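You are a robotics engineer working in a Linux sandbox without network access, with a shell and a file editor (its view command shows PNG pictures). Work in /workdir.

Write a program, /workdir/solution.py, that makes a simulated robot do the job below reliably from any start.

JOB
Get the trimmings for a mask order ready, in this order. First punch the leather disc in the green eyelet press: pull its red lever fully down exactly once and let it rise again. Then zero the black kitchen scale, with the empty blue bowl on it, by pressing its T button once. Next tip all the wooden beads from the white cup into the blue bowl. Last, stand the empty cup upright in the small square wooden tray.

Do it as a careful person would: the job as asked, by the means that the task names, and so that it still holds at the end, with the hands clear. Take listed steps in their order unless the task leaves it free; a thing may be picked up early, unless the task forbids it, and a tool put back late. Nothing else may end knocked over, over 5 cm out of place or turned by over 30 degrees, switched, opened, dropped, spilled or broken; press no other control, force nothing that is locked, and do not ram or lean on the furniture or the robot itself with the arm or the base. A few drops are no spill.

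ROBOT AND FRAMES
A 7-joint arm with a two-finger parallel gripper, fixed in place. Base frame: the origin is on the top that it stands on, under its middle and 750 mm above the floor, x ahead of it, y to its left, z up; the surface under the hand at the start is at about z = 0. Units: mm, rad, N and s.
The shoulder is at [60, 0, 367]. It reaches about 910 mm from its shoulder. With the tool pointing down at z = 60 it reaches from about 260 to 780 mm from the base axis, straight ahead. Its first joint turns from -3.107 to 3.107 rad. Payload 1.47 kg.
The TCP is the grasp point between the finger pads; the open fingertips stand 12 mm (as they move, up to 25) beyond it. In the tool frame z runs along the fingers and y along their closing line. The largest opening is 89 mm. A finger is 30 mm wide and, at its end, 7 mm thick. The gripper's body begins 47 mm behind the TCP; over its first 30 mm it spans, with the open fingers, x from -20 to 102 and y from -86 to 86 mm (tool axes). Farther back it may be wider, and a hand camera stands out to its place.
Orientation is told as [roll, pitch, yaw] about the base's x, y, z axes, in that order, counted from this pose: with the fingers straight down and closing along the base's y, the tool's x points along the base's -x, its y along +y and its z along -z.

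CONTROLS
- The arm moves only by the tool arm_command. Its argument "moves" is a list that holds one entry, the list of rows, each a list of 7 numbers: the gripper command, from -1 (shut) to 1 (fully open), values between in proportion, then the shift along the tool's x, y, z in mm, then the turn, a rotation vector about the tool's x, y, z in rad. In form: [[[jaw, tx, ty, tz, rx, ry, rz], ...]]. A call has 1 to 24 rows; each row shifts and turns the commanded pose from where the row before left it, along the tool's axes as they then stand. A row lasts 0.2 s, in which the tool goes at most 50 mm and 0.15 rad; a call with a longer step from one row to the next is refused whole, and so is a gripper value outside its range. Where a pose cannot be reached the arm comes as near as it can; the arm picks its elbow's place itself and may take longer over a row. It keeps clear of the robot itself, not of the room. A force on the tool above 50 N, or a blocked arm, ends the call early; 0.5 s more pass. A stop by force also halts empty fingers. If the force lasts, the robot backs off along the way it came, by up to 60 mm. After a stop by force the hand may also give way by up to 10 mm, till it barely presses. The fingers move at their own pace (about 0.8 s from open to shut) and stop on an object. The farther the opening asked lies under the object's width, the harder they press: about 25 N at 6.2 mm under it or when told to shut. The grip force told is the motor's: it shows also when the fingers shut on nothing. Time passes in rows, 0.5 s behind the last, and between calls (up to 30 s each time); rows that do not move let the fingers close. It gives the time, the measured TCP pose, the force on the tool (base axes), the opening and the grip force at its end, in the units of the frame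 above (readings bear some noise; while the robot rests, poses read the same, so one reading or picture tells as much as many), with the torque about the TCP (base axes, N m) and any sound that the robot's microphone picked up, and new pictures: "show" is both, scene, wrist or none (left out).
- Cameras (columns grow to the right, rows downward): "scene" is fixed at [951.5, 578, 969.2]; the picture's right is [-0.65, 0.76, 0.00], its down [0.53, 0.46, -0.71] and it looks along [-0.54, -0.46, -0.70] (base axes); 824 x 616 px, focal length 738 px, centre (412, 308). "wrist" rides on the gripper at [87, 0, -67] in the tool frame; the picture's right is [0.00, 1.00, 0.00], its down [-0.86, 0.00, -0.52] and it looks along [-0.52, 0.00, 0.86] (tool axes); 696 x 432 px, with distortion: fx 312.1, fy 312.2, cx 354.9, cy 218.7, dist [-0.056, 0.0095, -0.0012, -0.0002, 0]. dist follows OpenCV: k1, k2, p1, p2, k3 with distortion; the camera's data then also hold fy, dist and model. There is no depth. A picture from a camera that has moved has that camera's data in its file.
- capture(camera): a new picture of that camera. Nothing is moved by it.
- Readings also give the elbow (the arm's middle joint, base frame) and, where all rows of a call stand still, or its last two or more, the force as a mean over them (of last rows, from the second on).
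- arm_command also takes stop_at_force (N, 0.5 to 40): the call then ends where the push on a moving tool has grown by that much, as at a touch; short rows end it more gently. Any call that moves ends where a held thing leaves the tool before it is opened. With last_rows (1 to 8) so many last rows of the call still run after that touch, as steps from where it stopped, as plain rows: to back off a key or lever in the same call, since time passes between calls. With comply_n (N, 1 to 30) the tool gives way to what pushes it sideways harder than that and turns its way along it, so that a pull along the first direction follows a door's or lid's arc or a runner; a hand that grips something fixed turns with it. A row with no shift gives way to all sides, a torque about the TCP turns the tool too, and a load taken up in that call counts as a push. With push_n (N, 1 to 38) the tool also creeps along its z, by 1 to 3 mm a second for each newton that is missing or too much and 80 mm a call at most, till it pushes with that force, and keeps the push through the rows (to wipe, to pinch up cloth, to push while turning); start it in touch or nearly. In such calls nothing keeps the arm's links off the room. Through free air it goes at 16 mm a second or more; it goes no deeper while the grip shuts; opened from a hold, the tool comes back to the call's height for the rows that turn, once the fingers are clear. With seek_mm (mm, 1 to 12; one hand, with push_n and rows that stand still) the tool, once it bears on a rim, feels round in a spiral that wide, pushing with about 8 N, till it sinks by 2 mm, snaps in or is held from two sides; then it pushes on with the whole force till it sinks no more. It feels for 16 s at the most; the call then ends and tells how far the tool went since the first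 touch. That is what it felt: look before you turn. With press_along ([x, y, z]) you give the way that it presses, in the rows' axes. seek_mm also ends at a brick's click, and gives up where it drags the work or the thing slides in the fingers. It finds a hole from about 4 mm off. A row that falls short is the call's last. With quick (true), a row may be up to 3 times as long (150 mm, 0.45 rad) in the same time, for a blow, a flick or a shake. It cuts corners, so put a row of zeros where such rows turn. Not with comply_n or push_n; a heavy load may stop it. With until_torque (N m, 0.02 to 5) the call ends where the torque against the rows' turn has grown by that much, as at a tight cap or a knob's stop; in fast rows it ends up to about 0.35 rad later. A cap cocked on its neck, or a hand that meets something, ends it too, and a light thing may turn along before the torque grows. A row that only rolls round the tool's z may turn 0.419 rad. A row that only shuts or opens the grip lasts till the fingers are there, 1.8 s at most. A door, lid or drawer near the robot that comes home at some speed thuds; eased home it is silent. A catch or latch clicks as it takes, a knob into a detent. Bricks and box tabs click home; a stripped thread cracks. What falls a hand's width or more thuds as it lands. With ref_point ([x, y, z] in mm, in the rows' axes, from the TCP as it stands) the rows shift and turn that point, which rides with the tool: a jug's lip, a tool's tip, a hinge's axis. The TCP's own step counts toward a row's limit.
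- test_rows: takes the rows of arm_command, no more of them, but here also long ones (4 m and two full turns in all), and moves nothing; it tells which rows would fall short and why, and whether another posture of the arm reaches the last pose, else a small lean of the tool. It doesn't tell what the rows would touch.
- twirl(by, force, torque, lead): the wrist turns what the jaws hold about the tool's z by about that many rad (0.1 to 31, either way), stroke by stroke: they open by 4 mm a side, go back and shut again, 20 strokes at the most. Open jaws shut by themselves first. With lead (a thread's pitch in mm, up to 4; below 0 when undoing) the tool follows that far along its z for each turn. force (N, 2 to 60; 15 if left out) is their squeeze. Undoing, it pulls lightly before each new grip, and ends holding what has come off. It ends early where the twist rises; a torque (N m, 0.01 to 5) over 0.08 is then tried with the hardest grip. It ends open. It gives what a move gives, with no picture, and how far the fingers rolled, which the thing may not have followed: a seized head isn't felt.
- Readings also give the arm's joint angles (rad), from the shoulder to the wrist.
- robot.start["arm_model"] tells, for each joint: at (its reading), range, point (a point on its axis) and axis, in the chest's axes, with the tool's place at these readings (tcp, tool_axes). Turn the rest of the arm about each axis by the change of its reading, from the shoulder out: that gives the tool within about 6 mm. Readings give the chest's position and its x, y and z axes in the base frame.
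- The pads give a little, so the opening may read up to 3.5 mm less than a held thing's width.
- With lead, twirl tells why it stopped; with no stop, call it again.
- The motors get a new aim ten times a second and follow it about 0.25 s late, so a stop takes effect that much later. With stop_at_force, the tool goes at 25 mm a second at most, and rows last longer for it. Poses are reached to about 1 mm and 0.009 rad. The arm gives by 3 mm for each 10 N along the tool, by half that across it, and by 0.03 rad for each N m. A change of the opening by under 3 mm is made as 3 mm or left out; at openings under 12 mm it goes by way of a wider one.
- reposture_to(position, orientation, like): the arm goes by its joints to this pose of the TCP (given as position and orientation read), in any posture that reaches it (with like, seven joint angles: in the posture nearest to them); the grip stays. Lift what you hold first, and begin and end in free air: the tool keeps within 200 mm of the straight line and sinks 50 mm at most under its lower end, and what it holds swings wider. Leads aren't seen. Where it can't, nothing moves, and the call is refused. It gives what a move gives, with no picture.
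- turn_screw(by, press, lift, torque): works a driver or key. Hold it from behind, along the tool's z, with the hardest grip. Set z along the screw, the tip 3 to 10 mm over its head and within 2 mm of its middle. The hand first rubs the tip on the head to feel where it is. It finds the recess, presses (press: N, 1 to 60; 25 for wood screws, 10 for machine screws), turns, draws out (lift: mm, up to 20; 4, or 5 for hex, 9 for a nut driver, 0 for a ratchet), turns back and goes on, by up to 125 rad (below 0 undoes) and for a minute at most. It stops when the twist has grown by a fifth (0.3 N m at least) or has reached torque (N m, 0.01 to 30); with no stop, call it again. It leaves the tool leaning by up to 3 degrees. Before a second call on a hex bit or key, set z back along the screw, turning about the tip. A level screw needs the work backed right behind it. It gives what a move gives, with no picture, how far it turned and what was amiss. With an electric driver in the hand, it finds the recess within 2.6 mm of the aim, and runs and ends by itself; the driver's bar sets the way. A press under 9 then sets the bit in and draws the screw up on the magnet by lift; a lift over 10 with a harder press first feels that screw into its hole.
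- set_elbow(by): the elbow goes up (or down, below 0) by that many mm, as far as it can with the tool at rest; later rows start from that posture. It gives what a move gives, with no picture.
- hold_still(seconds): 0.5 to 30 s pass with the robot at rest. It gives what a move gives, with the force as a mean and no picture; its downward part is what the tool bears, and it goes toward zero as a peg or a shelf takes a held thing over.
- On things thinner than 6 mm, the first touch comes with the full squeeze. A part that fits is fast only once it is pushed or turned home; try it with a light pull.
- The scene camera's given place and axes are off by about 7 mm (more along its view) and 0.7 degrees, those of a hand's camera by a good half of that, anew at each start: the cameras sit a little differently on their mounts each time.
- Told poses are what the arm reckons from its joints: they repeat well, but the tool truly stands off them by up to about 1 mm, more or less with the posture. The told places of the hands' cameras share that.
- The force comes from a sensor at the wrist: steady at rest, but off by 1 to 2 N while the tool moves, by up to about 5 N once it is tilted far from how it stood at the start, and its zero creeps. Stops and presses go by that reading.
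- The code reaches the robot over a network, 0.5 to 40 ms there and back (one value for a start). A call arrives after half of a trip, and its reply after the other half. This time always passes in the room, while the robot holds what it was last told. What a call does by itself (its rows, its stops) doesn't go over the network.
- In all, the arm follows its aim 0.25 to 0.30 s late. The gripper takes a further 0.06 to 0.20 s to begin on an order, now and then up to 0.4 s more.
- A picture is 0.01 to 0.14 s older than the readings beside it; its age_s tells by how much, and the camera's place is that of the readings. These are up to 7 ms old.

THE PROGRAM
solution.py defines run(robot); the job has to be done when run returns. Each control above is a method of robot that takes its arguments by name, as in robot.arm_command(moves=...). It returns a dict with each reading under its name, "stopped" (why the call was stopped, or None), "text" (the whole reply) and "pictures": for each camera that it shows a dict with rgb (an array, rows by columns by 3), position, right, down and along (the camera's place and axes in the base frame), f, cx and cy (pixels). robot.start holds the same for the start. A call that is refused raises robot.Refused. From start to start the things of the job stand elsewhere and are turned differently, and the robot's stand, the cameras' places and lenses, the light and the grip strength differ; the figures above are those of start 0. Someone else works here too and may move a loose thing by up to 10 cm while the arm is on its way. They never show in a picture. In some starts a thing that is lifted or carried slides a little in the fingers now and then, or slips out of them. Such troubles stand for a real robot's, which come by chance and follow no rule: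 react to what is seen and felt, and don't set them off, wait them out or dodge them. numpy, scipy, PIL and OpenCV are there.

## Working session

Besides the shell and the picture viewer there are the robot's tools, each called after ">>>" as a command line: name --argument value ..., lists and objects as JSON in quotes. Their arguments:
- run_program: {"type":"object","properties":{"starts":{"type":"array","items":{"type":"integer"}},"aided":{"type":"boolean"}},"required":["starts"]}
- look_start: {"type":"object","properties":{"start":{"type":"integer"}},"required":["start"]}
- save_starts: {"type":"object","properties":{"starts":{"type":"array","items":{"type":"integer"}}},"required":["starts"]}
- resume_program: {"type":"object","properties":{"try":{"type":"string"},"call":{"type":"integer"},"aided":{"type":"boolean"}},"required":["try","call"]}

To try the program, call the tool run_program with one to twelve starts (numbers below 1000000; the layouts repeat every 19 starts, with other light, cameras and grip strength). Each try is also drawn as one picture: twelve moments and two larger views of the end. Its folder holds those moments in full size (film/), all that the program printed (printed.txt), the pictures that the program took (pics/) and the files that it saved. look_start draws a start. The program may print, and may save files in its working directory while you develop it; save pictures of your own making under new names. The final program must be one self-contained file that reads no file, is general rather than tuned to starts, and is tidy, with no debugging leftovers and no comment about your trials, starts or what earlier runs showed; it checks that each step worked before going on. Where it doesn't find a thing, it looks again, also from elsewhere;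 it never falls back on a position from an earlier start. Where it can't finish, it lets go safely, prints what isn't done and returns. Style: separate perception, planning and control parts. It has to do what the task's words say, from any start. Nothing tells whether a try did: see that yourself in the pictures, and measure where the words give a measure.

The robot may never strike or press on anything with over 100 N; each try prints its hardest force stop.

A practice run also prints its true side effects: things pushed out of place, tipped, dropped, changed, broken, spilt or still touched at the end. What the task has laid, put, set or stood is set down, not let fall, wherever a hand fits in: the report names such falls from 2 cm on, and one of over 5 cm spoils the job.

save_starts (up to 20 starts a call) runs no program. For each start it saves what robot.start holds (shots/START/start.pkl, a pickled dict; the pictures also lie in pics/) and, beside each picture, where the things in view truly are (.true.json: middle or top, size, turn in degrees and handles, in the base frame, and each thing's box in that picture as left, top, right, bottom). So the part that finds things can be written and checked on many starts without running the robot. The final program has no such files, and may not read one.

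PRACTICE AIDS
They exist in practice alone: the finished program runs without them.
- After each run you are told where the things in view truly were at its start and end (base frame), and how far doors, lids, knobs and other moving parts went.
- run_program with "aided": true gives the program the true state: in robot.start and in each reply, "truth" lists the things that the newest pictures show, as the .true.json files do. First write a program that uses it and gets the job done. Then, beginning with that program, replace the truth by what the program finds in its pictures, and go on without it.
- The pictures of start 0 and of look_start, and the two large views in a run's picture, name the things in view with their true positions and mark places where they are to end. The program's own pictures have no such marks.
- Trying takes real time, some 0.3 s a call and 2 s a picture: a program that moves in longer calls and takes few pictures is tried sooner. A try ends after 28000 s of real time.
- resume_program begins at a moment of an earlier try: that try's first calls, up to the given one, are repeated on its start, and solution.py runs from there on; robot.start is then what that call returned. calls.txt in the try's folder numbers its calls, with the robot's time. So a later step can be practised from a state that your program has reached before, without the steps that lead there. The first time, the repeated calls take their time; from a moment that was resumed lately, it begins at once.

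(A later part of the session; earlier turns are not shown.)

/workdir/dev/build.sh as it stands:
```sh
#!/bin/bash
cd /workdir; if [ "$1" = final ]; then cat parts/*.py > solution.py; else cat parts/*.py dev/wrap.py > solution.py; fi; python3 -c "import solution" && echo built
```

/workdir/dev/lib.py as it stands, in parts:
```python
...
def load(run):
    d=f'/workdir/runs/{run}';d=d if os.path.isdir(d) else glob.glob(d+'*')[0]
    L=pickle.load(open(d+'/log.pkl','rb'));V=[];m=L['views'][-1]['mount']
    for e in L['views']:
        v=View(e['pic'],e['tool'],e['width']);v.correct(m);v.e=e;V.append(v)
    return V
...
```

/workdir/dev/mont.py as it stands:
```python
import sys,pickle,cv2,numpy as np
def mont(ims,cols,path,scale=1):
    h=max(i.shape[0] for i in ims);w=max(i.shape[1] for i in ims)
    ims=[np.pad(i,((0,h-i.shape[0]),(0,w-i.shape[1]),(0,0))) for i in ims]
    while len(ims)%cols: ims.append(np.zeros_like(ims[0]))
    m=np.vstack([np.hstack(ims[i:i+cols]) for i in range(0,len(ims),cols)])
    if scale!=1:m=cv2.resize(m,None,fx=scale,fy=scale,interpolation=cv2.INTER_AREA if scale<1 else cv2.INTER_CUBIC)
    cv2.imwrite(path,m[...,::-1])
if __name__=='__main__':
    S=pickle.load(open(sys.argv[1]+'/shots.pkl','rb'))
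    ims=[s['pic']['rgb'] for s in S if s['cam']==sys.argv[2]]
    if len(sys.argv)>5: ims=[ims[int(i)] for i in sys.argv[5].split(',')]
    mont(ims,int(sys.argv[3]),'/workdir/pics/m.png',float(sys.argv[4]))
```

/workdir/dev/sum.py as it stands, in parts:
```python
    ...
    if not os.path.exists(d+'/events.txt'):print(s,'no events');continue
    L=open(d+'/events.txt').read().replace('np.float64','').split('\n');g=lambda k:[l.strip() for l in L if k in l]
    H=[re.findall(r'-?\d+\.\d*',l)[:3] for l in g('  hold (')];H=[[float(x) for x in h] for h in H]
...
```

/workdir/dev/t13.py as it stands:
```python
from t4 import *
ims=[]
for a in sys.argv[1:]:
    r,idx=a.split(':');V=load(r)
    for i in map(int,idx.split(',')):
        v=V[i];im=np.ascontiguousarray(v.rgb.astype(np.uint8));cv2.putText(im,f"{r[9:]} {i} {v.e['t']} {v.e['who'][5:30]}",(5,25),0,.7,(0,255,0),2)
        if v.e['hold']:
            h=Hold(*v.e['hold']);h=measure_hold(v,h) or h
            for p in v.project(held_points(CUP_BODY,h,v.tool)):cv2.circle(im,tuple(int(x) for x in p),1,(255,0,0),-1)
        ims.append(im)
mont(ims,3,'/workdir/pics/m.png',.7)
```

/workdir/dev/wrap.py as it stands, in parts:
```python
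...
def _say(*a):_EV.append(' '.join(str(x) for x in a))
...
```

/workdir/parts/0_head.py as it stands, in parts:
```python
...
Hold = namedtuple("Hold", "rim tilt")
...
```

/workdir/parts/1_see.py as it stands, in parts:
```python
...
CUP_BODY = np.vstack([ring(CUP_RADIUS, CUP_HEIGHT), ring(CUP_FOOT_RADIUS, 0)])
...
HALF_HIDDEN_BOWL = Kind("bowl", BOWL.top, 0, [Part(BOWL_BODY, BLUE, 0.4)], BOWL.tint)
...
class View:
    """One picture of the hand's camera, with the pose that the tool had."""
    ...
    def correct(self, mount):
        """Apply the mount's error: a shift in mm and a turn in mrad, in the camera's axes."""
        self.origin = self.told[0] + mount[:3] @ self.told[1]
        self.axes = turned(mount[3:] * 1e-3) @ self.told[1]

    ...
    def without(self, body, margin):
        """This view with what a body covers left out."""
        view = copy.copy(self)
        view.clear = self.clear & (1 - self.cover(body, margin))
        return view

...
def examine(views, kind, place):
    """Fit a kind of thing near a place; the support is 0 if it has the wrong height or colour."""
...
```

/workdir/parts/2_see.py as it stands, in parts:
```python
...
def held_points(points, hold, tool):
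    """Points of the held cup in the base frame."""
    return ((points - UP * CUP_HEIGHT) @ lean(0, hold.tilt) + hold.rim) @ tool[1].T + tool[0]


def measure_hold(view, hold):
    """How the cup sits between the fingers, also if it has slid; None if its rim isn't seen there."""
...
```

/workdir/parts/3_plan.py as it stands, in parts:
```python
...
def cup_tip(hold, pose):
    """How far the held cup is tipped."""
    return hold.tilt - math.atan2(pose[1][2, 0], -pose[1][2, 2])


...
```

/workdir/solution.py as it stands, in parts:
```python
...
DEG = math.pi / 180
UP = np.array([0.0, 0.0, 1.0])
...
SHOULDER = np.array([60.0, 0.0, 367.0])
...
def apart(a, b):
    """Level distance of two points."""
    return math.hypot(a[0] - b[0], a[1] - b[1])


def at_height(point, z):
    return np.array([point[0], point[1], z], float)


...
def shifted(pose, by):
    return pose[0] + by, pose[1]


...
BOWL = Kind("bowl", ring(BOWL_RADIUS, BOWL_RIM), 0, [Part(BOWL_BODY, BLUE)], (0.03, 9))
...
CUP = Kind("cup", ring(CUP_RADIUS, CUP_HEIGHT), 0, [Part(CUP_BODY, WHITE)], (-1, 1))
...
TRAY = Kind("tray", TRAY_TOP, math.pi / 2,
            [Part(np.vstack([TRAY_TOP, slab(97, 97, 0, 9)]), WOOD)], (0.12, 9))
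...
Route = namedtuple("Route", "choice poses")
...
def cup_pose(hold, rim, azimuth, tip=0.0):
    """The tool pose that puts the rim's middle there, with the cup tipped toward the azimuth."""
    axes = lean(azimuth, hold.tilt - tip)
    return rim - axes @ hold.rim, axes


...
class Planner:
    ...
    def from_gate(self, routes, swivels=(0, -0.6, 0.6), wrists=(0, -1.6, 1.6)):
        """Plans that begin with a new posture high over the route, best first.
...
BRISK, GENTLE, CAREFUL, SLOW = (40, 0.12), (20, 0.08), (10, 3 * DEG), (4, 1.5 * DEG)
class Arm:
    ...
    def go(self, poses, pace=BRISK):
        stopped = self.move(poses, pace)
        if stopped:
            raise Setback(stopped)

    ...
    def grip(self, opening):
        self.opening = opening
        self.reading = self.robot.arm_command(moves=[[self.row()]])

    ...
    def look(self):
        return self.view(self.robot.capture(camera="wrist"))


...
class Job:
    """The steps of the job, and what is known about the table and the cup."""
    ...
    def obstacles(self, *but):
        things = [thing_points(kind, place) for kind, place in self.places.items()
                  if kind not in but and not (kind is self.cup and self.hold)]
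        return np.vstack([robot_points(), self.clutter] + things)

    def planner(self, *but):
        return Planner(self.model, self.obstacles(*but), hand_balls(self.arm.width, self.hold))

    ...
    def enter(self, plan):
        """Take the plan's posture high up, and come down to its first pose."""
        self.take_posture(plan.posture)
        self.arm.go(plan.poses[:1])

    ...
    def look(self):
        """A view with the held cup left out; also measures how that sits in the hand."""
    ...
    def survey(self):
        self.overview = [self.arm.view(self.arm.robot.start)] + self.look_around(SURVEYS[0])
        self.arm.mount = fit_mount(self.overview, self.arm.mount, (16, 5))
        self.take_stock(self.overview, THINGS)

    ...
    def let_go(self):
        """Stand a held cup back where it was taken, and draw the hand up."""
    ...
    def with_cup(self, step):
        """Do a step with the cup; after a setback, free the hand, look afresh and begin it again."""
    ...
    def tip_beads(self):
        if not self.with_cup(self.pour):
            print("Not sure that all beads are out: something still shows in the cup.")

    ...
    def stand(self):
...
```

View /workdir/pics/m.png

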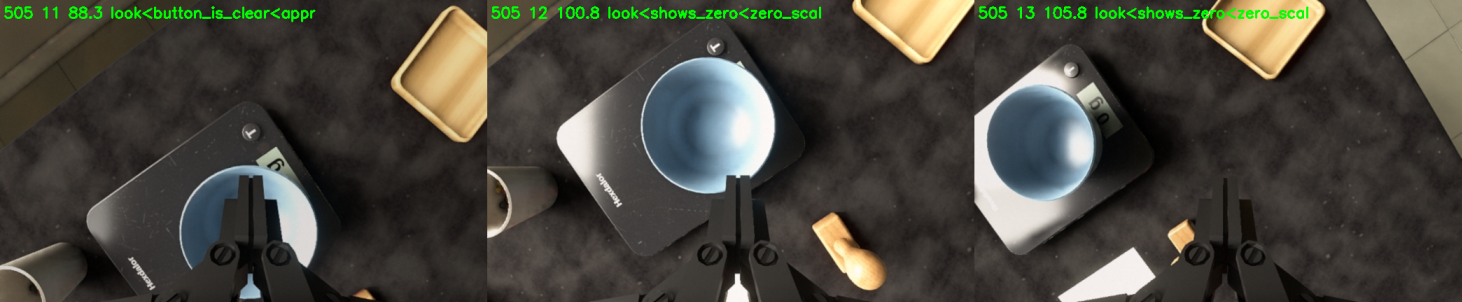

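View /workdir/runs/030_start505/film.png

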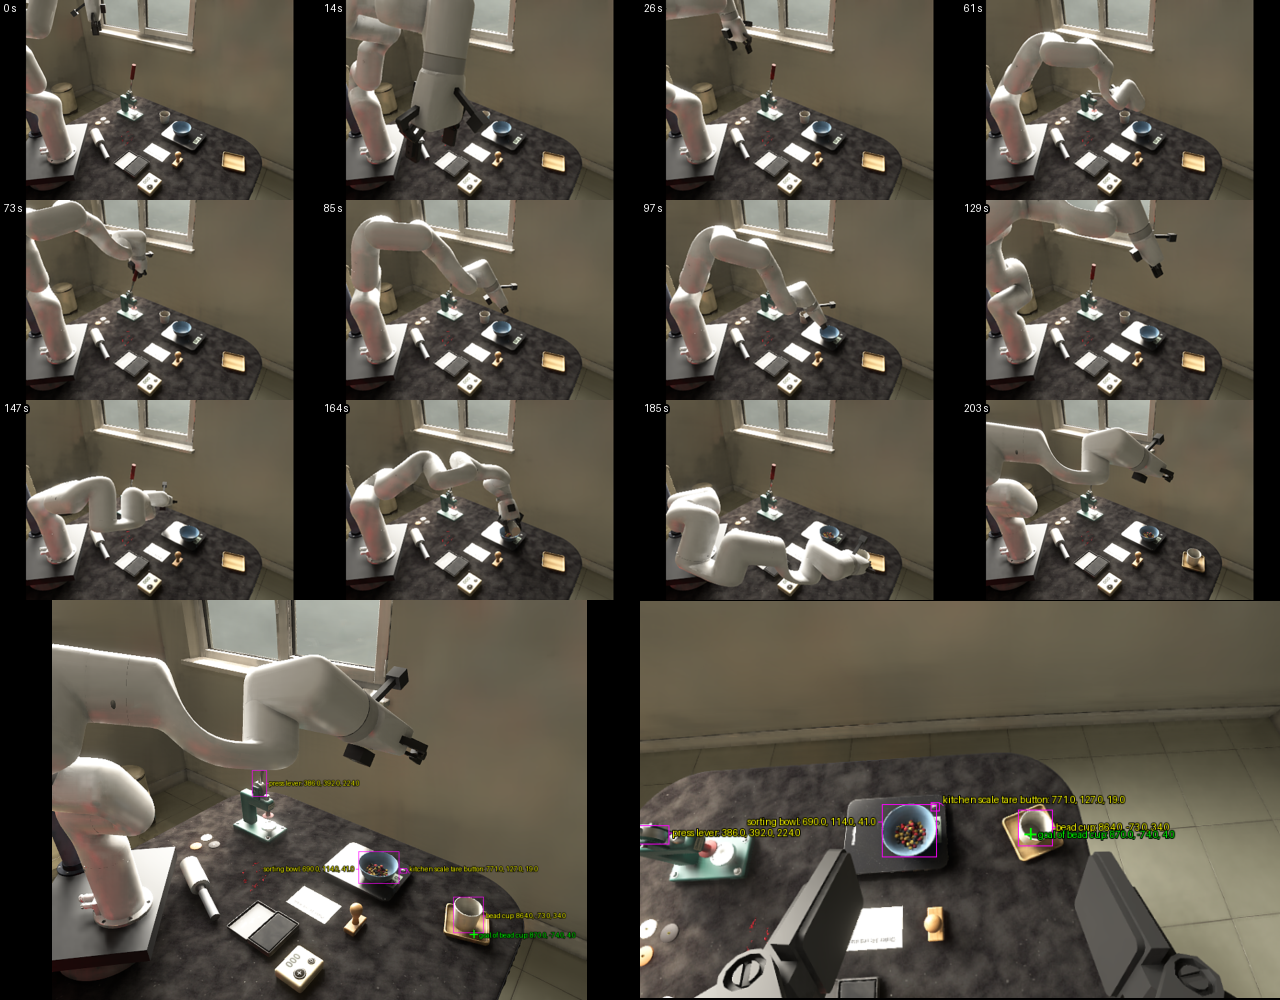

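```bash
cd /workdir && cat > dev/drop.py <<'EOF'

def _run(robot):
    job=Job(robot);arm=job.arm
    job.survey();job.tip_beads()
    rng=np.random.default_rng(int(abs(job.places[CUP][0])*1000))
    tree=cKDTree(job.obstacles()[:,:2])
    a,b=job.places[BOWL],job.places[TRAY]
    routes=[]
    while len(routes)<40:
        p=at_height(a+(b-a)*rng.uniform(0.2,1),0)+at_height(rng.normal(0,130,2),0)
        if tree.query(p[:2])[0]<62 or not 380<apart(p,SHOULDER)<700 or p[0]<300 or abs(p[1])>400:continue
        az=rng.uniform(-math.pi,math.pi)
        routes.append(Route((p,az),[cup_pose(job.hold,at_height(p,200),az),cup_pose(job.hold,at_height(p,150),az,70*DEG),cup_pose(job.hold,at_height(p,62),az,70*DEG)]))
    routes=[Route(k,r.poses) for k,r in enumerate(routes)]
    plans=job.planner().from_gate(routes)
    plan=plans[min(len(plans)-1,int(rng.integers(6)))]
    job.enter(plan);arm.go(plan.poses[1:],GENTLE);arm.grip(89);arm.go([shifted(arm.pose,UP*100)],GENTLE);arm.grip(0)
    _say('DROPPED')
    try:
        job.with_cup(lambda:(job.look(),job.stand()))
    except (Setback,robot.Refused) as s:print('Stopped',s)
    job.let_go()
EOF
cat parts/*.py dev/wrap.py dev/drop.py > solution.py && python3 -c "import solution"
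```

```text
(no output)
```

>>> run_program --starts '[502,503,507,509,511,513]' --aided true

```text
start 502: the program ran to its end; ended at 286 s after 159 calls; force stops 0; side effects: none; picture: runs/031_start502/film.png
truly, at the start (base frame, mm): press lever middle [386.0, 392.0, 224.0], turned to -0.0 degrees (shut 0.0, open 65.0); kitchen scale tare button middle [771.0, 127.0, 19.0], slid to -0.0 (shut 0.0, open 2.0); bead cup middle [502.0, 266.0, 30.0], turned -49.0 degrees; sorting bowl middle [659.0, 161.0, 41.0], turned 45.0 degrees; wooden tray top [689.0, -107.0, 4.0], turned 19.0 degrees
truly, at the end (base frame, mm): press lever middle [386.0, 392.0, 224.0], turned to -0.0 degrees (shut 0.0, open 65.0); kitchen scale tare button middle [771.0, 127.0, 19.0], slid to -0.0 (shut 0.0, open 2.0); bead cup middle [690.0, -110.0, 34.0], turned -78.0 degrees; sorting bowl middle [659.0, 161.0, 41.0], turned 45.0 degrees; wooden tray top [689.0, -107.0, 4.0], turned 19.0 degrees; press ram middle [396.0, 382.0, 109.0], slid to -0.0 (shut 0.0, open 24.0)
truly, parts that move: press lever turns from 0 (shut) to 65 (open) degrees: -0 at the start, -0 to -0 on the way, -0 at the end; kitchen scale tare button slides from 0 (shut) to 2 (open) mm: -0 at the start, -0 to -0 on the way, -0 at the end; press ram slides from 0 (shut) to 24 (open) mm: -0 at the start, -0 to -0 on the way, -0 at the end; roll of sticky tape turns from 0 (shut) to 360 (open) degrees: 0 at the start, 0 to 0 on the way, 0 at the end; zero key slides from 0 (shut) to 2 (open) mm: -0 at the start, -0 to -0 on the way, -0 at the end; count key slides from 0 (shut) to 2 (open) mm: -0 at the start, -0 to -0 on the way, -0 at the end
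Trying again: the cup slipped out.

start 503: the program ran to its end; ended at 264 s after 148 calls; force stops 0; side effects: none; picture: runs/031_start503/film.png
truly, at the start (base frame, mm): press lever middle [386.0, 392.0, 224.0], turned to -0.0 degrees (shut 0.0, open 65.0); kitchen scale tare button middle [771.0, 126.0, 19.0], slid to -0.0 (shut 0.0, open 2.0); bead cup middle [351.0, 205.0, 30.0], turned 86.0 degrees; sorting bowl middle [659.0, 161.0, 41.0], turned 45.0 degrees; wooden tray top [794.0, -106.0, 4.0], turned -99.0 degrees; press ram middle [396.0, 382.0, 109.0], slid to -0.0 (shut 0.0, open 24.0)
truly, at the end (base frame, mm): press lever middle [386.0, 392.0, 224.0], turned to -0.0 degrees (shut 0.0, open 65.0); kitchen scale tare button middle [771.0, 126.0, 19.0], slid to -0.0 (shut 0.0, open 2.0); bead cup middle [795.0, -106.0, 34.0], turned -7.0 degrees; sorting bowl middle [659.0, 161.0, 41.0], turned 45.0 degrees; wooden tray top [794.0, -106.0, 4.0], turned -99.0 degrees; press ram middle [396.0, 382.0, 109.0], slid to -0.0 (shut 0.0, open 24.0)
truly, parts that move: press lever turns from 0 (shut) to 65 (open) degrees: -0 at the start, -0 to -0 on the way, -0 at the end; kitchen scale tare button slides from 0 (shut) to 2 (open) mm: -0 at the start, -0 to -0 on the way, -0 at the end; press ram slides from 0 (shut) to 24 (open) mm: -0 at the start, -0 to -0 on the way, -0 at the end; roll of sticky tape turns from 0 (shut) to 360 (open) degrees: 0 at the start, 0 to 0 on the way, 0 at the end; zero key slides from 0 (shut) to 2 (open) mm: -0 at the start, -0 to -0 on the way, -0 at the end; count key slides from 0 (shut) to 2 (open) mm: -0 at the start, -0 to -0 on the way, -0 at the end
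Trying again: the cup slipped out.

start 507: the program ran to its end; ended at 120 s after 58 calls; force stops 0; side effects: bead cup is still touched; picture: runs/031_start507/film.png
truly, at the start (base frame, mm): press lever middle [500.0, 254.0, 224.0], turned to -0.0 degrees (shut 0.0, open 65.0); kitchen scale tare button middle [585.0, -206.0, 19.0], slid to -0.0 (shut 0.0, open 2.0); bead cup middle [419.0, 196.0, 30.0], turned -52.0 degrees; sorting bowl middle [530.0, -102.0, 41.0], turned 0.0 degrees; wooden tray top [620.0, -317.0, 4.0], turned -43.0 degrees
truly, at the end (base frame, mm): press lever middle [500.0, 254.0, 224.0], turned to -0.0 degrees (shut 0.0, open 65.0); kitchen scale tare button middle [585.0, -206.0, 19.0], slid to -0.0 (shut 0.0, open 2.0); bead cup middle [726.0, -140.0, 620.0], turned -126.0 degrees; sorting bowl middle [530.0, -102.0, 41.0], turned 0.0 degrees; wooden tray top [620.0, -317.0, 4.0], turned -43.0 degrees
truly, parts that move: press lever turns from 0 (shut) to 65 (open) degrees: -0 at the start, -0 to -0 on the way, -0 at the end; kitchen scale tare button slides from 0 (shut) to 2 (open) mm: -0 at the start, -0 to -0 on the way, -0 at the end; press ram slides from 0 (shut) to 24 (open) mm: -0 at the start, -0 to -0 on the way, -0 at the end; roll of sticky tape turns from 0 (shut) to 360 (open) degrees: 0 at the start, 0 to 0 on the way, 0 at the end; zero key slides from 0 (shut) to 2 (open) mm: -0 at the start, -0 to -0 on the way, -0 at the end; count key slides from 0 (shut) to 2 (open) mm: -0 at the start, -0 to -0 on the way, -0 at the end
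rm.grip(89);arm.go([shifted(arm.pose,UP*100)],GENTLE);arm.grip(0)
    ~~~~~~~~~^^^^^^
  File "solution.py", line 1261, in enter
    self.take_posture(plan.posture)
    ~~~~~~~~~~~~~~~~~^^^^^^^^^^^^^^
  File "solution.py", line 1257, in take_posture
    self.arm.reposture((position[0], axes[0]), station)
    ~~~~~~~~~~~~~~~~~~^^^^^^^^^^^^^^^^^^^^^^^^^^^^^^^^^
  File "solution.py", line 1710, in _rp2
    try:_rp(self,pose,q)
        ~~~^^^^^^^^^^^^^
  File "solution.py", line 1191, in reposture
    raise Setback(str(refusal)) from refusal
<run_path>.Setback: it found no way there; nothing moved

start 509: the program ran to its end; ended at 262 s after 137 calls; force stops 0; side effects: none; picture: runs/031_start509/film.png
truly, at the start (base frame, mm): press lever middle [386.0, 392.0, 224.0], turned to -0.0 degrees (shut 0.0, open 65.0); kitchen scale tare button middle [771.0, 126.0, 19.0], slid to -0.0 (shut 0.0, open 2.0); bead cup middle [506.0, 343.0, 30.0], turned 7.0 degrees; sorting bowl middle [659.0, 161.0, 41.0], turned 45.0 degrees; wooden tray top [679.0, -223.0, 4.0], turned 112.0 degrees
truly, at the end (base frame, mm): press lever middle [386.0, 392.0, 224.0], turned to -0.0 degrees (shut 0.0, open 65.0); kitchen scale tare button middle [771.0, 126.0, 19.0], slid to -0.0 (shut 0.0, open 2.0); bead cup middle [681.0, -224.0, 34.0], turned -39.0 degrees; sorting bowl middle [659.0, 161.0, 41.0], turned 45.0 degrees; wooden tray top [679.0, -223.0, 4.0], turned 112.0 degrees
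truly, parts that move: press lever turns from 0 (shut) to 65 (open) degrees: -0 at the start, -0 to -0 on the way, -0 at the end; kitchen scale tare button slides from 0 (shut) to 2 (open) mm: -0 at the start, -0 to -0 on the way, -0 at the end; press ram slides from 0 (shut) to 24 (open) mm: -0 at the start, -0 to -0 on the way, -0 at the end; roll of sticky tape turns from 0 (shut) to 360 (open) degrees: 0 at the start, 0 to 0 on the way, 0 at the end; zero key slides from 0 (shut) to 2 (open) mm: -0 at the start, -0 to -0 on the way, -0 at the end; count key slides from 0 (shut) to 2 (open) mm: -0 at the start, -0 to -0 on the way, -0 at the end
Trying again: the cup slipped out.

start 511: the program ran to its end; ended at 350 s after 200 calls; force stops 0; side effects: none; picture: runs/031_start511/film.png
truly, at the start (base frame, mm): press lever middle [500.0, 254.0, 224.0], turned to -0.0 degrees (shut 0.0, open 65.0); kitchen scale tare button middle [585.0, -206.0, 19.0], slid to -0.0 (shut 0.0, open 2.0); bead cup middle [421.0, 280.0, 30.0], turned 90.0 degrees; sorting bowl middle [530.0, -102.0, 41.0], turned 0.0 degrees; wooden tray top [385.0, -400.0, 4.0], turned 171.0 degrees
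truly, at the end (base frame, mm): press lever middle [500.0, 254.0, 224.0], turned to -0.0 degrees (shut 0.0, open 65.0); kitchen scale tare button middle [585.0, -206.0, 19.0], slid to -0.0 (shut 0.0, open 2.0); bead cup middle [390.0, -398.0, 34.0], turned -39.0 degrees; sorting bowl middle [530.0, -102.0, 41.0], turned 0.0 degrees; wooden tray top [385.0, -400.0, 4.0], turned 171.0 degrees
truly, parts that move: press lever turns from 0 (shut) to 65 (open) degrees: -0 at the start, -0 to -0 on the way, -0 at the end; kitchen scale tare button slides from 0 (shut) to 2 (open) mm: -0 at the start, -0 to -0 on the way, -0 at the end; press ram slides from 0 (shut) to 24 (open) mm: -0 at the start, -0 to -0 on the way, -0 at the end; roll of sticky tape turns from 0 (shut) to 360 (open) degrees: 0 at the start, 0 to 0 on the way, 0 at the end; zero key slides from 0 (shut) to 2 (open) mm: -0 at the start, -0 to -0 on the way, -0 at the end; count key slides from 0 (shut) to 2 (open) mm: -0 at the start, -0 to -0 on the way, -0 at the end
Trying again: the bowl is not where it was.
Trying again: the cup slipped out.

start 513: the program ran to its end; ended at 256 s after 131 calls; force stops 0; side effects: none; picture: runs/031_start513/film.png
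truly, at the start (base frame, mm): press lever middle [386.0, 321.0, 224.0], turned to -0.0 degrees (shut 0.0, open 65.0); kitchen scale tare button middle [771.0, 56.0, 19.0], slid to -0.0 (shut 0.0, open 2.0); bead cup middle [347.0, 195.0, 30.0], turned 11.0 degrees; sorting bowl middle [659.0, 90.0, 41.0], turned 45.0 degrees; wooden tray top [699.0, -192.0, 4.0], turned -32.0 degrees
truly, at the end (base frame, mm): press lever middle [386.0, 321.0, 224.0], turned to -0.0 degrees (shut 0.0, open 65.0); kitchen scale tare button middle [771.0, 56.0, 19.0], slid to -0.0 (shut 0.0, open 2.0); bead cup middle [698.0, -180.0, 34.0], turned 165.0 degrees; sorting bowl middle [659.0, 90.0, 41.0], turned 45.0 degrees; wooden tray top [699.0, -192.0, 4.0], turned -32.0 degrees
truly, parts that move: press lever turns from 0 (shut) to 65 (open) degrees: -0 at the start, -0 to -0 on the way, -0 at the end; kitchen scale tare button slides from 0 (shut) to 2 (open) mm: -0 at the start, -0 to -0 on the way, -0 at the end; press ram slides from 0 (shut) to 24 (open) mm: -0 at the start, -0 to -0 on the way, -0 at the end; roll of sticky tape turns from 0 (shut) to 360 (open) degrees: 0 at the start, 0 to 0 on the way, 0 at the end; zero key slides from 0 (shut) to 2 (open) mm: -0 at the start, -0 to -0 on the way, -0 at the end; count key slides from 0 (shut) to 2 (open) mm: -0 at the start, -0 to -0 on the way, -0 at the end
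Trying again: the cup slipped out.
```

```bash
cd /workdir && for s in 502 503 509 511 513; do echo == $s; sed 's/np.float64//g' runs/031_start$s/events.txt | sed -n '/DROPPED/,$p' | grep -E 'note cup|grip plan|hold|SETBACK|STOP' | cut -c1-130; done; echo; sed 's/np.float64//g' runs/031_start507/events.txt | grep -B12 SETBACK | cut -c1-220; echo; sed 's/np.float64//g' runs/031_start511/events.txt | grep -B22 -m1 SETBACK | cut -c1-200
```

```text
== 502
SETBACK the cup slipped out
  note cup [ 554.45 -350.06    3.88]
  grip plan ((0.21), array([222.36,  73.  ,   0.  ]), array([-0.78,  0.43,  0.14,  0.99,  0.12,  1.69,  1.76]), array([-0.77,  0.9
  note cup [ 552.51 -349.34    3.87]
  note cup [ 553.32 -349.79    3.87]
  hold (array([ 3.54, -0.51, 29.84]), (73.0))
  hold (array([ 4.34, -0.02, 29.77]), (73.0))
  hold (array([ 3.79, -0.65, 29.39]), (73.0))
  hold (array([ 3.77, -0.69, 29.58]), (73.0))
  hold (array([ 3.61, -1.06, 29.23]), (73.0))
  move touch<set_down<stand<<lambda><with_cup t 248.1 p [ 687.8 -112.2   34.6] q [-0.7   1.36  0.28  1.15  1.04  1.25 -2.42] F [-0
  hold (array([ 3.68, -1.02, 29.33]), (73.0))
  note cup [ 690.18 -109.25    0.  ]
  note cup [ 689.2  -108.92    0.03]
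== 503
SETBACK the cup slipped out
  note cup [ 691.15 -281.46    0.94]
  grip plan ((0.19), array([53.6, 73. ,  0. ]), array([-0.27,  0.47, -0.11,  0.92, -0.13,  1.81, -1.34]), array([-0.32,  1.29, -0.
  note cup [ 691.78 -281.06    0.91]
  note cup [ 691.88 -281.21    0.91]
  hold (array([ 1.33,  1.14, 26.53]), (73.0))
  hold (array([ 1.44, -0.85, 25.12]), (73.0))
  hold (array([ 1.77, -0.22, 24.23]), (73.0))
  hold (array([ 1.86, -0.12, 24.35]), (73.0))
  move touch<set_down<stand<<lambda><with_cup t 227.7 p [ 793.7 -107.7   39.4] q [-0.73  1.64  0.78  0.83  0.64  0.89 -2.11] F [-0
  hold (array([ 2.07, -0.27, 24.56]), (73.0))
  note cup [ 795.19 -106.14    0.  ]
  note cup [ 794.92 -106.25   -0.06]
== 509
SETBACK the cup slipped out
  note cup [704.13 -45.1    4.48]
  grip plan ((1.61), array([256.95,  73.  ,   0.  ]), array([-0.23,  0.45,  0.13,  0.96,  0.13,  1.71,  1.7 ]), array([-0.2 ,  1.0
  note cup [703.23 -45.64   4.47]
  note cup [703.22 -45.29   4.48]
  hold (array([ 1.9 , -0.04, 27.94]), (73.0))
  hold (array([ 1.89, -1.07, 27.62]), (73.0))
  hold (array([ 1.52, -1.01, 27.01]), (73.0))
  hold (array([ 2.04, -0.32, 25.92]), (73.0))
  hold (array([ 2.07, -0.63, 26.07]), (73.0))
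  move touch<set_down<stand<<lambda><with_cup t 254.6 p [ 679.4 -225.6   37.6] q [-0.71  1.22  0.07  1.36  1.53  1.17 -2.56] F [-0
  hold (array([ 0.72, -1.35, 26.77]), (73.0))
  note cup [ 680.67 -226.08    0.  ]
  note cup [ 681.69 -224.78    0.04]
== 511
SETBACK the cup slipped out
  note cup [ 666.3  -291.47    1.05]
  grip plan ((0.19), array([60.25, 73.  ,  0.  ]), array([-0.3 ,  0.48, -0.12,  0.9 , -0.13,  1.78, -1.48]), array([-0.34,  1.16, 
  note cup [ 667.29 -291.19    1.06]
  note cup [ 667.11 -291.24    1.06]
  hold (array([ 2.53, -0.37, 27.93]), (73.0))
  hold (array([ 2.39, -0.87, 27.69]), (73.0))
  hold (array([ 3.17, -0.1 , 33.36]), (73.0))
  hold (array([ 2.67, -0.21, 33.05]), (73.0))
  hold (array([ 2.88, -0.79, 33.4 ]), (73.0))
  move touch<set_down<stand<<lambda><with_cup t 342.5 p [ 393.5 -397.4   30.5] q [-0.33  1.21 -0.17  1.42 -0.92  1.43  2.62] F [0.
  hold (array([ 2.59, -0.57, 33.56]), (73.0))
  note cup [ 391.09 -398.55    0.  ]
  note cup [ 390.57 -397.44    0.03]
== 513
SETBACK the cup slipped out
  note cup [ 622.38 -338.38    4.12]
  grip plan ((0.19), array([236.02,  73.  ,   0.  ]), array([-0.7 ,  0.48,  0.12,  0.91,  0.13,  1.75,  1.6 ]), array([-0.67,  1.0
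  note cup [ 621.85 -338.25    4.11]
  note cup [ 621.73 -338.5     4.11]
  hold (array([ 0.93,  0.97, 30.05]), (73.0))
  hold (array([ 2.37, -1.05, 29.43]), (73.0))
  hold (array([ 1.91, -0.98, 29.97]), (73.0))
  hold (array([ 3.06, -0.8 , 34.16]), (73.0))
  move touch<set_down<stand<<lambda><with_cup t 248.9 p [ 698.5 -179.3   34.6] q [ 0.35  1.51 -0.58  0.98 -0.7   1.16  2.23] F [0.
  hold (array([ 3.08, -0.93, 34.07]), (73.0))
  note cup [ 697.56 -182.85    0.  ]
  note cup [ 697.68 -177.7    -0.01]

  view 15 look<look<tip<empty_cup<pour<with_cup<tip_beads
  hold (array([ 5.88, -0.48, 28.87]), (48.0))
  move go<tip<empty_cup<pour<with_cup<tip_beads t 108.4 p [ 575.8 -144.2  150.3] q [-0.04  1.1  -0.6   1.   -2.56 -1.24  0.15] F [-0.2, -0.1, -0.3] w 62.0   
  view 16 look<look<tip<empty_cup<pour<with_cup<tip_beads
  hold (array([ 4.6 , -0.75, 28.66]), (48.0))
  beads False
  move go<pour<with_cup<tip_beads t 113.9 p [ 495.3 -135.7  144.4] q [-0.48  0.77 -0.38  2.07 -1.69 -1.11  0.4 ] F [-0.4, -0.1, -0.6] w 62.0   
  plan from_gate 166 of 281 ((0.33), (2177.239621497128), array([-1.15,  0.59,  0.83,  1.13,  0.41,  1.62, -1.59]), array([-0.27,  1.23,  0.06,  0.92, -0.49,  1.09, -1.21]))
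  plan from_here<from_here<rise<take_posture<enter 3 of 3 ((1.68), (0.0), None, array([-0.28,  0.27, -0.57,  1.51, -2.15, -1.48,  1.42]))
  move go<rise<take_posture<enter t 117.6 p [ 494.2 -134.8  501.1] q [-0.29  0.26 -0.56  1.51 -2.16 -1.48  1.42] F [-0.3, -0.1, -0.5] w 62.0   
  repost dt 1.4 p [ 636.4 -151.   548. ] q [-0.16  0.26 -0.54  1.42 -2.01 -0.93  1.48] dq 0.05
  repost dt 1.4 p [ 720.4 -140.5  619.2] q [ 0.04  0.2  -0.54  1.54 -1.64 -0.38  1.49] dq 0.03
SETBACK it found no way there; nothing moved

  view 8 look<look<close_on_cup<take_cup<pour<with_cup<tip_beads
  note cup [421.18 278.77   0.  ]
  move go<close_on_cup<take_cup<pour<with_cup<tip_beads t 61.9 p [420.9 279.2  77.8] q [ 0.24  0.54  0.6   2.45 -2.11  0.93  2.68] F [0.1, -0.6, -0.4] w 80.7   
  move touch<close_on_cup<take_cup<pour<with_cup<tip_beads t 64.2 p [421.3 279.7  32.8] q [ 0.28  0.71  0.55  2.39 -2.21  1.02  2.74] F [0.0, -0.2, -0.3] w 80.7 {'stop_at_force': 8}  
  view 9 look<close_on_cup<take_cup<pour<with_cup<tip_beads
  hold (array([-0.38, -0.67, 27.19]), (48.0))
  plan from_here<from_here<approach_bowl<pour<with_cup<tip_beads 3 of 54 ((3.64), array([ -37.18, -102.18]), None, array([-1.42,  1.28,  0.9 ,  1.75,  0.38,  1.23,  0.87]))
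  move go<approach_bowl<pour<with_cup<tip_beads t 68.3 p [421.7 280.4 154.3] q [ 0.17  0.25  0.67  2.52 -1.91  0.75  2.52] F [-0.2, -0.3, -1.4] w 63.6   
  view 10 look<look<check_grip<approach_bowl<pour<with_cup<tip_beads
  hold (array([ 0.06, -0.95, 27.1 ]), (48.0))
  move go<approach_bowl<pour<with_cup<tip_beads t 72.9 p [499.4 -75.  154.3] q [-0.29  0.15  0.23  2.57 -2.18  0.55  2.64] F [0.2, 0.1, -0.7] w 62.1   
  view 11 look<look<check_grip<approach_bowl<pour<with_cup<tip_beads
  hold (array([ 4.04, -0.56, 30.59]), (48.0))
  move go<aim_at_bowl<approach_bowl<pour<with_cup<tip_beads t 73.7 p [495.9 -72.1 141.5] q [-0.29  0.19  0.24  2.57 -2.21  0.58  2.69] F [-0.1, 0.0, -1.1] w 62.1   
  move go<tip<aim_at_bowl<approach_bowl<pour<with_cup<tip_beads t 79.0 p [546.9 -41.5 148.7] q [-0.46  0.37  0.39  2.15 -0.31  0.67  1.94] F [0.0, 0.1, -0.7] w 62.1   
  view 12 look<look<tip<aim_at_bowl<approach_bowl<pour<with_cup<tip_beads
  hold (array([ 4.24, -0.49, 30.65]), (48.0))
  note bowl [ 530.05 -102.14   -0.04]
  move go<tip<aim_at_bowl<approach_bowl<pour<with_cup<tip_beads t 80.8 p [545.2 -43.2 116.5] q [-0.72  0.48  0.55  2.2  -0.01  0.52  1.56] F [0.0, 0.1, -1.1] w 60.9   
  view 13 look<look<tip<aim_at_bowl<approach_bowl<pour<with_cup<tip_beads
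  hold (array([ 8.59, -1.59, 32.01]), (48.0))
  move go<aim_at_bowl<approach_bowl<pour<with_cup<tip_beads t 88.1 p [493.5 -69.2 140.1] q [-0.19  0.19  0.15  2.58 -2.21  0.59  2.71] F [0.1, 0.0, -1.0] w 60.9   
SETBACK the bowl is not where it was
```

```bash
cd /workdir && tail -4 runs/031_start507/calls.txt | cut -c1-400; sed 's/np.float64//g' runs/025_start411/events.txt | grep -B6 -A8 'no way there' | cut -c1-200; grep -l 'no way there' runs/*/events.txt; python3 dev/t13.py 031_start511:11,12,13; cat dev/t4.py | head -40
```

```text
54 113.9 s arm_command
55 117.6 s arm_command
56 119.0 s reposture_to
57 120.4 s reposture_to
  repost dt 2.4 p [ 362.2 -409.5  499.7] q [ 0.5   0.36 -1.55  1.54  0.02  1.45 -0.29] dq 0.04
  repost dt 1.6 p [ 377.2 -304.8  500.3] q [ 1.    0.72 -2.13  1.84  0.42  1.45 -0.47] dq 0.01
  repost dt 1.3 p [ 349.8 -157.6  500. ] q [ 1.48  0.97 -2.56  2.16  0.65  1.63 -0.64] dq 0.02
  view 46 look<look<look_around<seek<stand<with_cup<stand_cup
  hold (array([ 0.97,  0.07, 26.21]), 56.0)
  repost dt 1.4 p [ 337.9 -194.1  500.1] q [ 1.14  0.52 -2.2   1.73  0.4   1.97 -0.5 ] dq 0.02
SETBACK it found no way there; nothing moved
  repost dt 0.0 p [ 337.9 -194.1  500.1] q [ 1.14  0.52 -2.2   1.73  0.4   1.97 -0.5 ] dq 0.89
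  plan from_here<from_here<carry_to<let_go<with_cup<stand_cup 6 of 72 ((2.79), (140.04049661305882), None, array([ 2.54, -1.19, -2.4 ,  1.69, -0.08,  1.24, -2.34]))
  move go<carry_to<let_go<with_cup<stand_cup t 332.3 p [460.  143.7 154.7] q [ 2.43 -0.94 -2.25  1.79  0.02  1.38 -2.27] F [0.0, 0.0, -0.3] w 62.3   
  move go<set_down<let_go<with_cup<stand_cup t 333.6 p [459.  144.8 104.7] q [ 2.48 -1.03 -2.33  1.77 -0.01  1.31 -2.31] F [-0.2, 0.0, -0.1] w 62.3   
  view 47 look<look<set_down<let_go<with_cup<stand_cup
  hold (array([ 0.18, -0.12, 27.04]), 56.0)
  move go<set_down<let_go<with_cup<stand_cup t 334.7 p [459.2 144.7  70. ] q [ 2.51 -1.11 -2.36  1.74 -0.06  1.27 -2.31] F [0.3, -0.1, -0.2] w 62.3   
  view 48 look<look<set_down<let_go<with_cup<stand_cup
runs/025_start411/events.txt
runs/028_start403/events.txt
runs/031_start507/events.txt
from lib import *
K={k.name:k for k in(PRESS,BOWL,CUP,TRAY,DISPLAY)}
def why(P,q,way):
    ps,Rs=subdivide(way,30,.12);q=q[None].copy();worst=(0,0,0)
    for k,(p,R) in enumerate(zip(ps,Rs)):
        for _ in range(3):q,m=P.model.toward(q,p[None],R[None])
        c=P.crowding(q)[0]
        if c.max()>worst[0]:worst=(round(c.max(),2),int(c.argmax()),k)
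        if m[0]>2 or c.max()>1:return f'fail {k}/{len(ps)} miss {m[0]:.1f} worst {worst} q {q[0]}'
    return f'ok worst {worst} q {q[0]}'
if __name__=='__main__':
    s=int(sys.argv[1]);st=start_of(s);M=ArmModel(st);T=truth_of(s)
    def obs(*but): return np.vstack([robot_points()]+[thing_points(K[n],T[n]) for n in T if n not in but])
    for tilt in (48,56):
      h=fresh_hold(tilt*DEG);P=Planner(M,obs('cup'),hand_balls(64,h));print(len(P.hand));b=T['bowl']
      for side,f,se in product((-1,1),(35,70),(85,110,135,160)):
        az=bearing(b)+side*np.array([f,se])*DEG
        way=[pour_pose(h,b,az,0)]+pour_arc(h,b,az,0,132*DEG,12*DEG)
        q,_=M.postures(way[:1],(0,),(0,))
        print(tilt,side*f,side*se,why(P,q[0],way) if len(q) else 'noik')
```

View /workdir/pics/m.png

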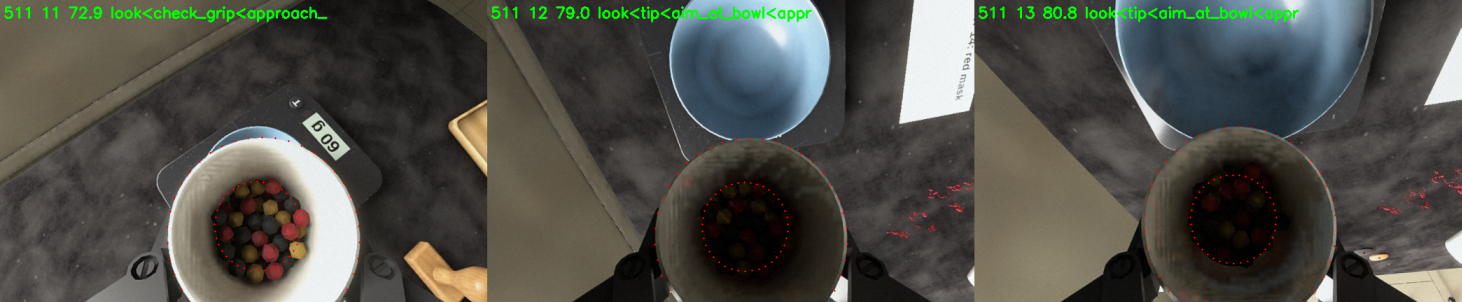

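```bash
cd /workdir && dev/build.sh && cat dev/lib.py && cat > dev/t60.py <<'EOF'
from lib import *
import glob,pickle
for f in sorted(glob.glob('/workdir/runs/03*/log.pkl')+glob.glob('/workdir/runs/02[3456]*/log.pkl')):
    e=pickle.load(open(f,'rb'));out=[]
    for i,v in enumerate(e['views']):
        if 'aim_at_bowl' in v['who'] and v['hold']:
            w=View(v['pic'],v['tool'],v['width']);w.correct(v['mount']);h=Hold(*v['hold']);h=measure_hold(w,h) or h
            w=w.without(held_points(CUP_BODY,h,w.tool),10);b=v['places']['bowl']
            a=examine([w],BOWL,b);c=examine([w],HALF_HIDDEN_BOWL,b)
            out.append(f'{h.tilt/DEG:.0f}/{cup_tip(h,w.tool)/DEG:.0f}: {a.support:.2f} {c.support:.2f} d{apart(c.place,b):.1f}')
    print(f.split('/')[3],' | '.join(out))
EOF
cd dev && python3 t60.py
```

```text
built
import sys,glob,pickle,json,time,os
sys.path.insert(0,'/workdir/dev')
src=''.join(open(f).read() for f in sorted(glob.glob('/workdir/parts/*.py')))
exec(compile(src,'parts','exec'))
from mont import mont
np.set_printoptions(precision=2,suppress=True,linewidth=170)
def rpy2R(o): return Rotation.from_euler('xyz',o).as_matrix()@TOOL_AT_ZERO
def start_of(s): return pickle.load(open(f'/workdir/shots/{s%19}/start.pkl','rb'))
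def truth_of(s):
    T={t['name']:t for t in json.load(open(f'/workdir/shots/{s%19}/pics/000_scene.true.json'))['things']}
    l=T['press lever'];yaw=math.atan2(l['axis'][1],l['axis'][0])-math.pi/2
    b=np.array(T['kitchen scale tare button']['centre']);d=b-placed(BUTTON,[0,0,yaw])
    return {'press':np.r_[l['pivot'][:2],yaw],'bowl':np.r_[T['sorting bowl']['centre'][:2],0],'cup':np.r_[T['bead cup']['centre'][:2],0],
      'tray':np.r_[T['wooden tray']['top'][:2],T['wooden tray']['yaw']*DEG],"scale's display":np.r_[d[:2],yaw]}
def err(kind,place,T):
    if place is None:return None
    e=place-T[kind.name];e[2]=((e[2]+kind.period/2)%kind.period-kind.period/2)/DEG if kind.period else 0
    return np.round(e,1)
def load(run):
    d=f'/workdir/runs/{run}';d=d if os.path.isdir(d) else glob.glob(d+'*')[0]
    L=pickle.load(open(d+'/log.pkl','rb'));V=[];m=L['views'][-1]['mount']
    for e in L['views']:
        v=View(e['pic'],e['tool'],e['width']);v.correct(m);v.e=e;V.append(v)
    return V
def show(V,idx,cols=3,scale=.62):
    ims=[]
    for i in idx:
        im=np.ascontiguousarray(V[i].rgb.astype(np.uint8));cv2.putText(im,str(i),(5,25),0,.9,(0,255,0),2);ims.append(im)
    mont(ims,cols,'/workdir/pics/m.png',scale)
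023_start287 56/45: 1.00 1.00 d2.4 | 56/62: 0.86 1.00 d0.5
023_start288 56/45: 1.00 1.00 d1.3 | 56/62: 0.89 1.00 d1.2
023_start289 56/45: 1.00 1.00 d2.0 | 56/62: 0.75 1.00 d0.2
023_start290 56/45: 0.97 0.97 d1.1 | 56/62: 0.72 1.00 d0.5
023_start292 56/45: 1.00 1.00 d1.8 | 56/62: 0.78 1.00 d0.4
023_start293 56/45: 1.00 1.00 d1.7 | 56/62: 0.67 1.00 d0.3
023_start294 56/45: 1.00 1.00 d1.4 | 56/62: 0.81 1.00 d0.1
023_start296 56/45: 0.94 1.00 d1.4 | 56/62: 0.64 0.96 d0.3
023_start298 48/45: 0.21 0.21 d2.8 | 48/62: 0.78 1.00 d2.0
023_start302 
024_start287 56/45: 1.00 1.00 d2.4 | 56/62: 0.83 1.00 d0.7
024_start302 48/45: 1.00 1.00 d1.6 | 48/62: 0.78 1.00 d1.6
024_start311 56/45: 1.00 1.00 d2.2 | 56/62: 0.81 1.00 d0.5
024_start315 56/45: 1.00 1.00 d1.6 | 56/62: 0.75 1.00 d0.5
024_start317 48/45: 0.83 1.00 d3.0 | 48/62: 0.61 0.92 d0.3
024_start321 48/45: 0.97 1.00 d3.1 | 48/62: 0.67 1.00 d0.8
024_start330 56/45: 1.00 1.00 d2.8 | 56/62: 0.78 1.00 d0.6
024_start336 48/45: 1.00 1.00 d1.3 | 48/62: 0.75 1.00 d0.4
024_start340 48/45: 1.00 1.00 d2.9 | 48/62: 0.61 0.85 d1.0
024_start344 56/45: 1.00 1.00 d1.3 | 56/62: 0.72 1.00 d0.5
025_start400 48/45: 0.16 0.16 d2.3 | 48/45: 1.00 1.00 d0.2 | 48/62: 0.81 0.97 d1.5
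025_start401 48/45: 0.02 0.02 d0.3 | 48/45: 1.00 1.00 d0.6 | 48/62: 0.86 1.00 d0.9
025_start402 48/45: 0.25 0.25 d2.3 | 48/45: 1.00 1.00 d1.0 | 48/62: 0.78 1.00 d1.0
025_start403 56/45: 1.00 1.00 d2.4 | 56/62: 0.83 1.00 d0.6
025_start404 56/45: 1.00 1.00 d0.7 | 56/62: 0.72 1.00 d0.3
025_start405 48/46: 0.12 0.12 d1.1 | 48/45: 1.00 1.00 d0.6 | 48/62: 0.86 1.00 d0.3
025_start411 56/45: 1.00 1.00 d1.0 | 56/62: 0.83 1.00 d0.4
025_start416 48/45: 0.92 1.00 d1.2 | 48/62: 0.67 1.00 d0.9
026_start401 56/45: 1.00 1.00 d1.3 | 56/62: 0.97 1.00 d0.3
026_start403 56/45: 1.00 1.00 d1.6 | 56/62: 0.83 1.00 d1.4
030_start500 56/45: 1.00 1.00 d1.2 | 56/62: 0.78 1.00 d0.5
030_start501 56/45: 1.00 1.00 d1.7 | 56/62: 0.78 1.00 d0.6
030_start502 56/45: 1.00 1.00 d3.1 | 56/62: 0.72 1.00 d1.1
030_start503 56/45: 1.00 1.00 d1.0 | 56/62: 0.78 1.00 d0.2
030_start504 56/45: 1.00 1.00 d1.2 | 56/62: 0.83 1.00 d0.3
030_start505 56/45: 1.00 1.00 d1.8 | 56/62: 0.78 1.00 d0.7
030_start506 56/45: 1.00 1.00 d1.5 | 56/62: 0.78 1.00 d0.5
030_start507 48/45: 1.00 1.00 d2.0 | 48/62: 0.75 1.00 d0.5
030_start508 56/45: 1.00 1.00 d1.7 | 56/62: 0.78 1.00 d0.8
030_start509 56/45: 1.00 1.00 d1.9 | 56/62: 0.83 1.00 d0.3
030_start510 56/45: 1.00 1.00 d2.9 | 56/62: 0.86 1.00 d0.6
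030_start511 48/45: 1.00 1.00 d1.8 | 48/62: 0.67 0.92 d0.9
031_start502 56/45: 1.00 1.00 d2.7 | 56/62: 0.36 0.48 d0.3
031_start503 56/45: 1.00 1.00 d0.7 | 56/62: 0.78 1.00 d0.4
031_start507 48/46: 1.00 1.00 d0.2 | 48/62: 0.72 1.00 d0.4
031_start509 56/45: 1.00 1.00 d0.9 | 56/62: 0.83 1.00 d0.5
031_start511 48/45: 1.00 1.00 d1.2 | 48/62: 0.58 0.88 d0.9 | 48/45: 1.00 1.00 d1.2 | 48/62: 0.75 0.93 d0.6
031_start513 56/46: 1.00 1.00 d1.2 | 56/62: 0.72 1.00 d0.7
```

```bash
cd /workdir && sed 's/np.float64//g' runs/031_start502/events.txt | grep -A3 'view.*aim_at' | cut -c1-160; python3 dev/t13.py 031_start502:12,13 024_start317:19 024_start340:19
```

```text
  view 12 look<look<tip<aim_at_bowl<approach_bowl<pour<with_cup<tip_beads
  hold (array([ 3.18, -0.76, 27.28]), (56.0))
  note bowl [658.46 161.35  -0.01]
  move go<tip<aim_at_bowl<approach_bowl<pour<with_cup<tip_beads t 84.7 p [695.7 120.3 115.8] q [-0.34  1.02  0.79  1.42 -0.9   1.02 -1.67] F [0.1, -0.5, -1.2] w
  view 13 look<look<tip<aim_at_bowl<approach_bowl<pour<with_cup<tip_beads
  hold (array([ 3.25, -0.68, 27.51]), (56.0))
  note bowl [658.09 160.95  -0.01]
  move go<tip<empty_cup<pour<with_cup<tip_beads t 91.9 p [683.8 132.7 117.3] q [ 0.01  0.83  0.47  1.69 -1.49  0.99 -0.95] F [0.0, -0.1, -0.4] w 62.4   
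```

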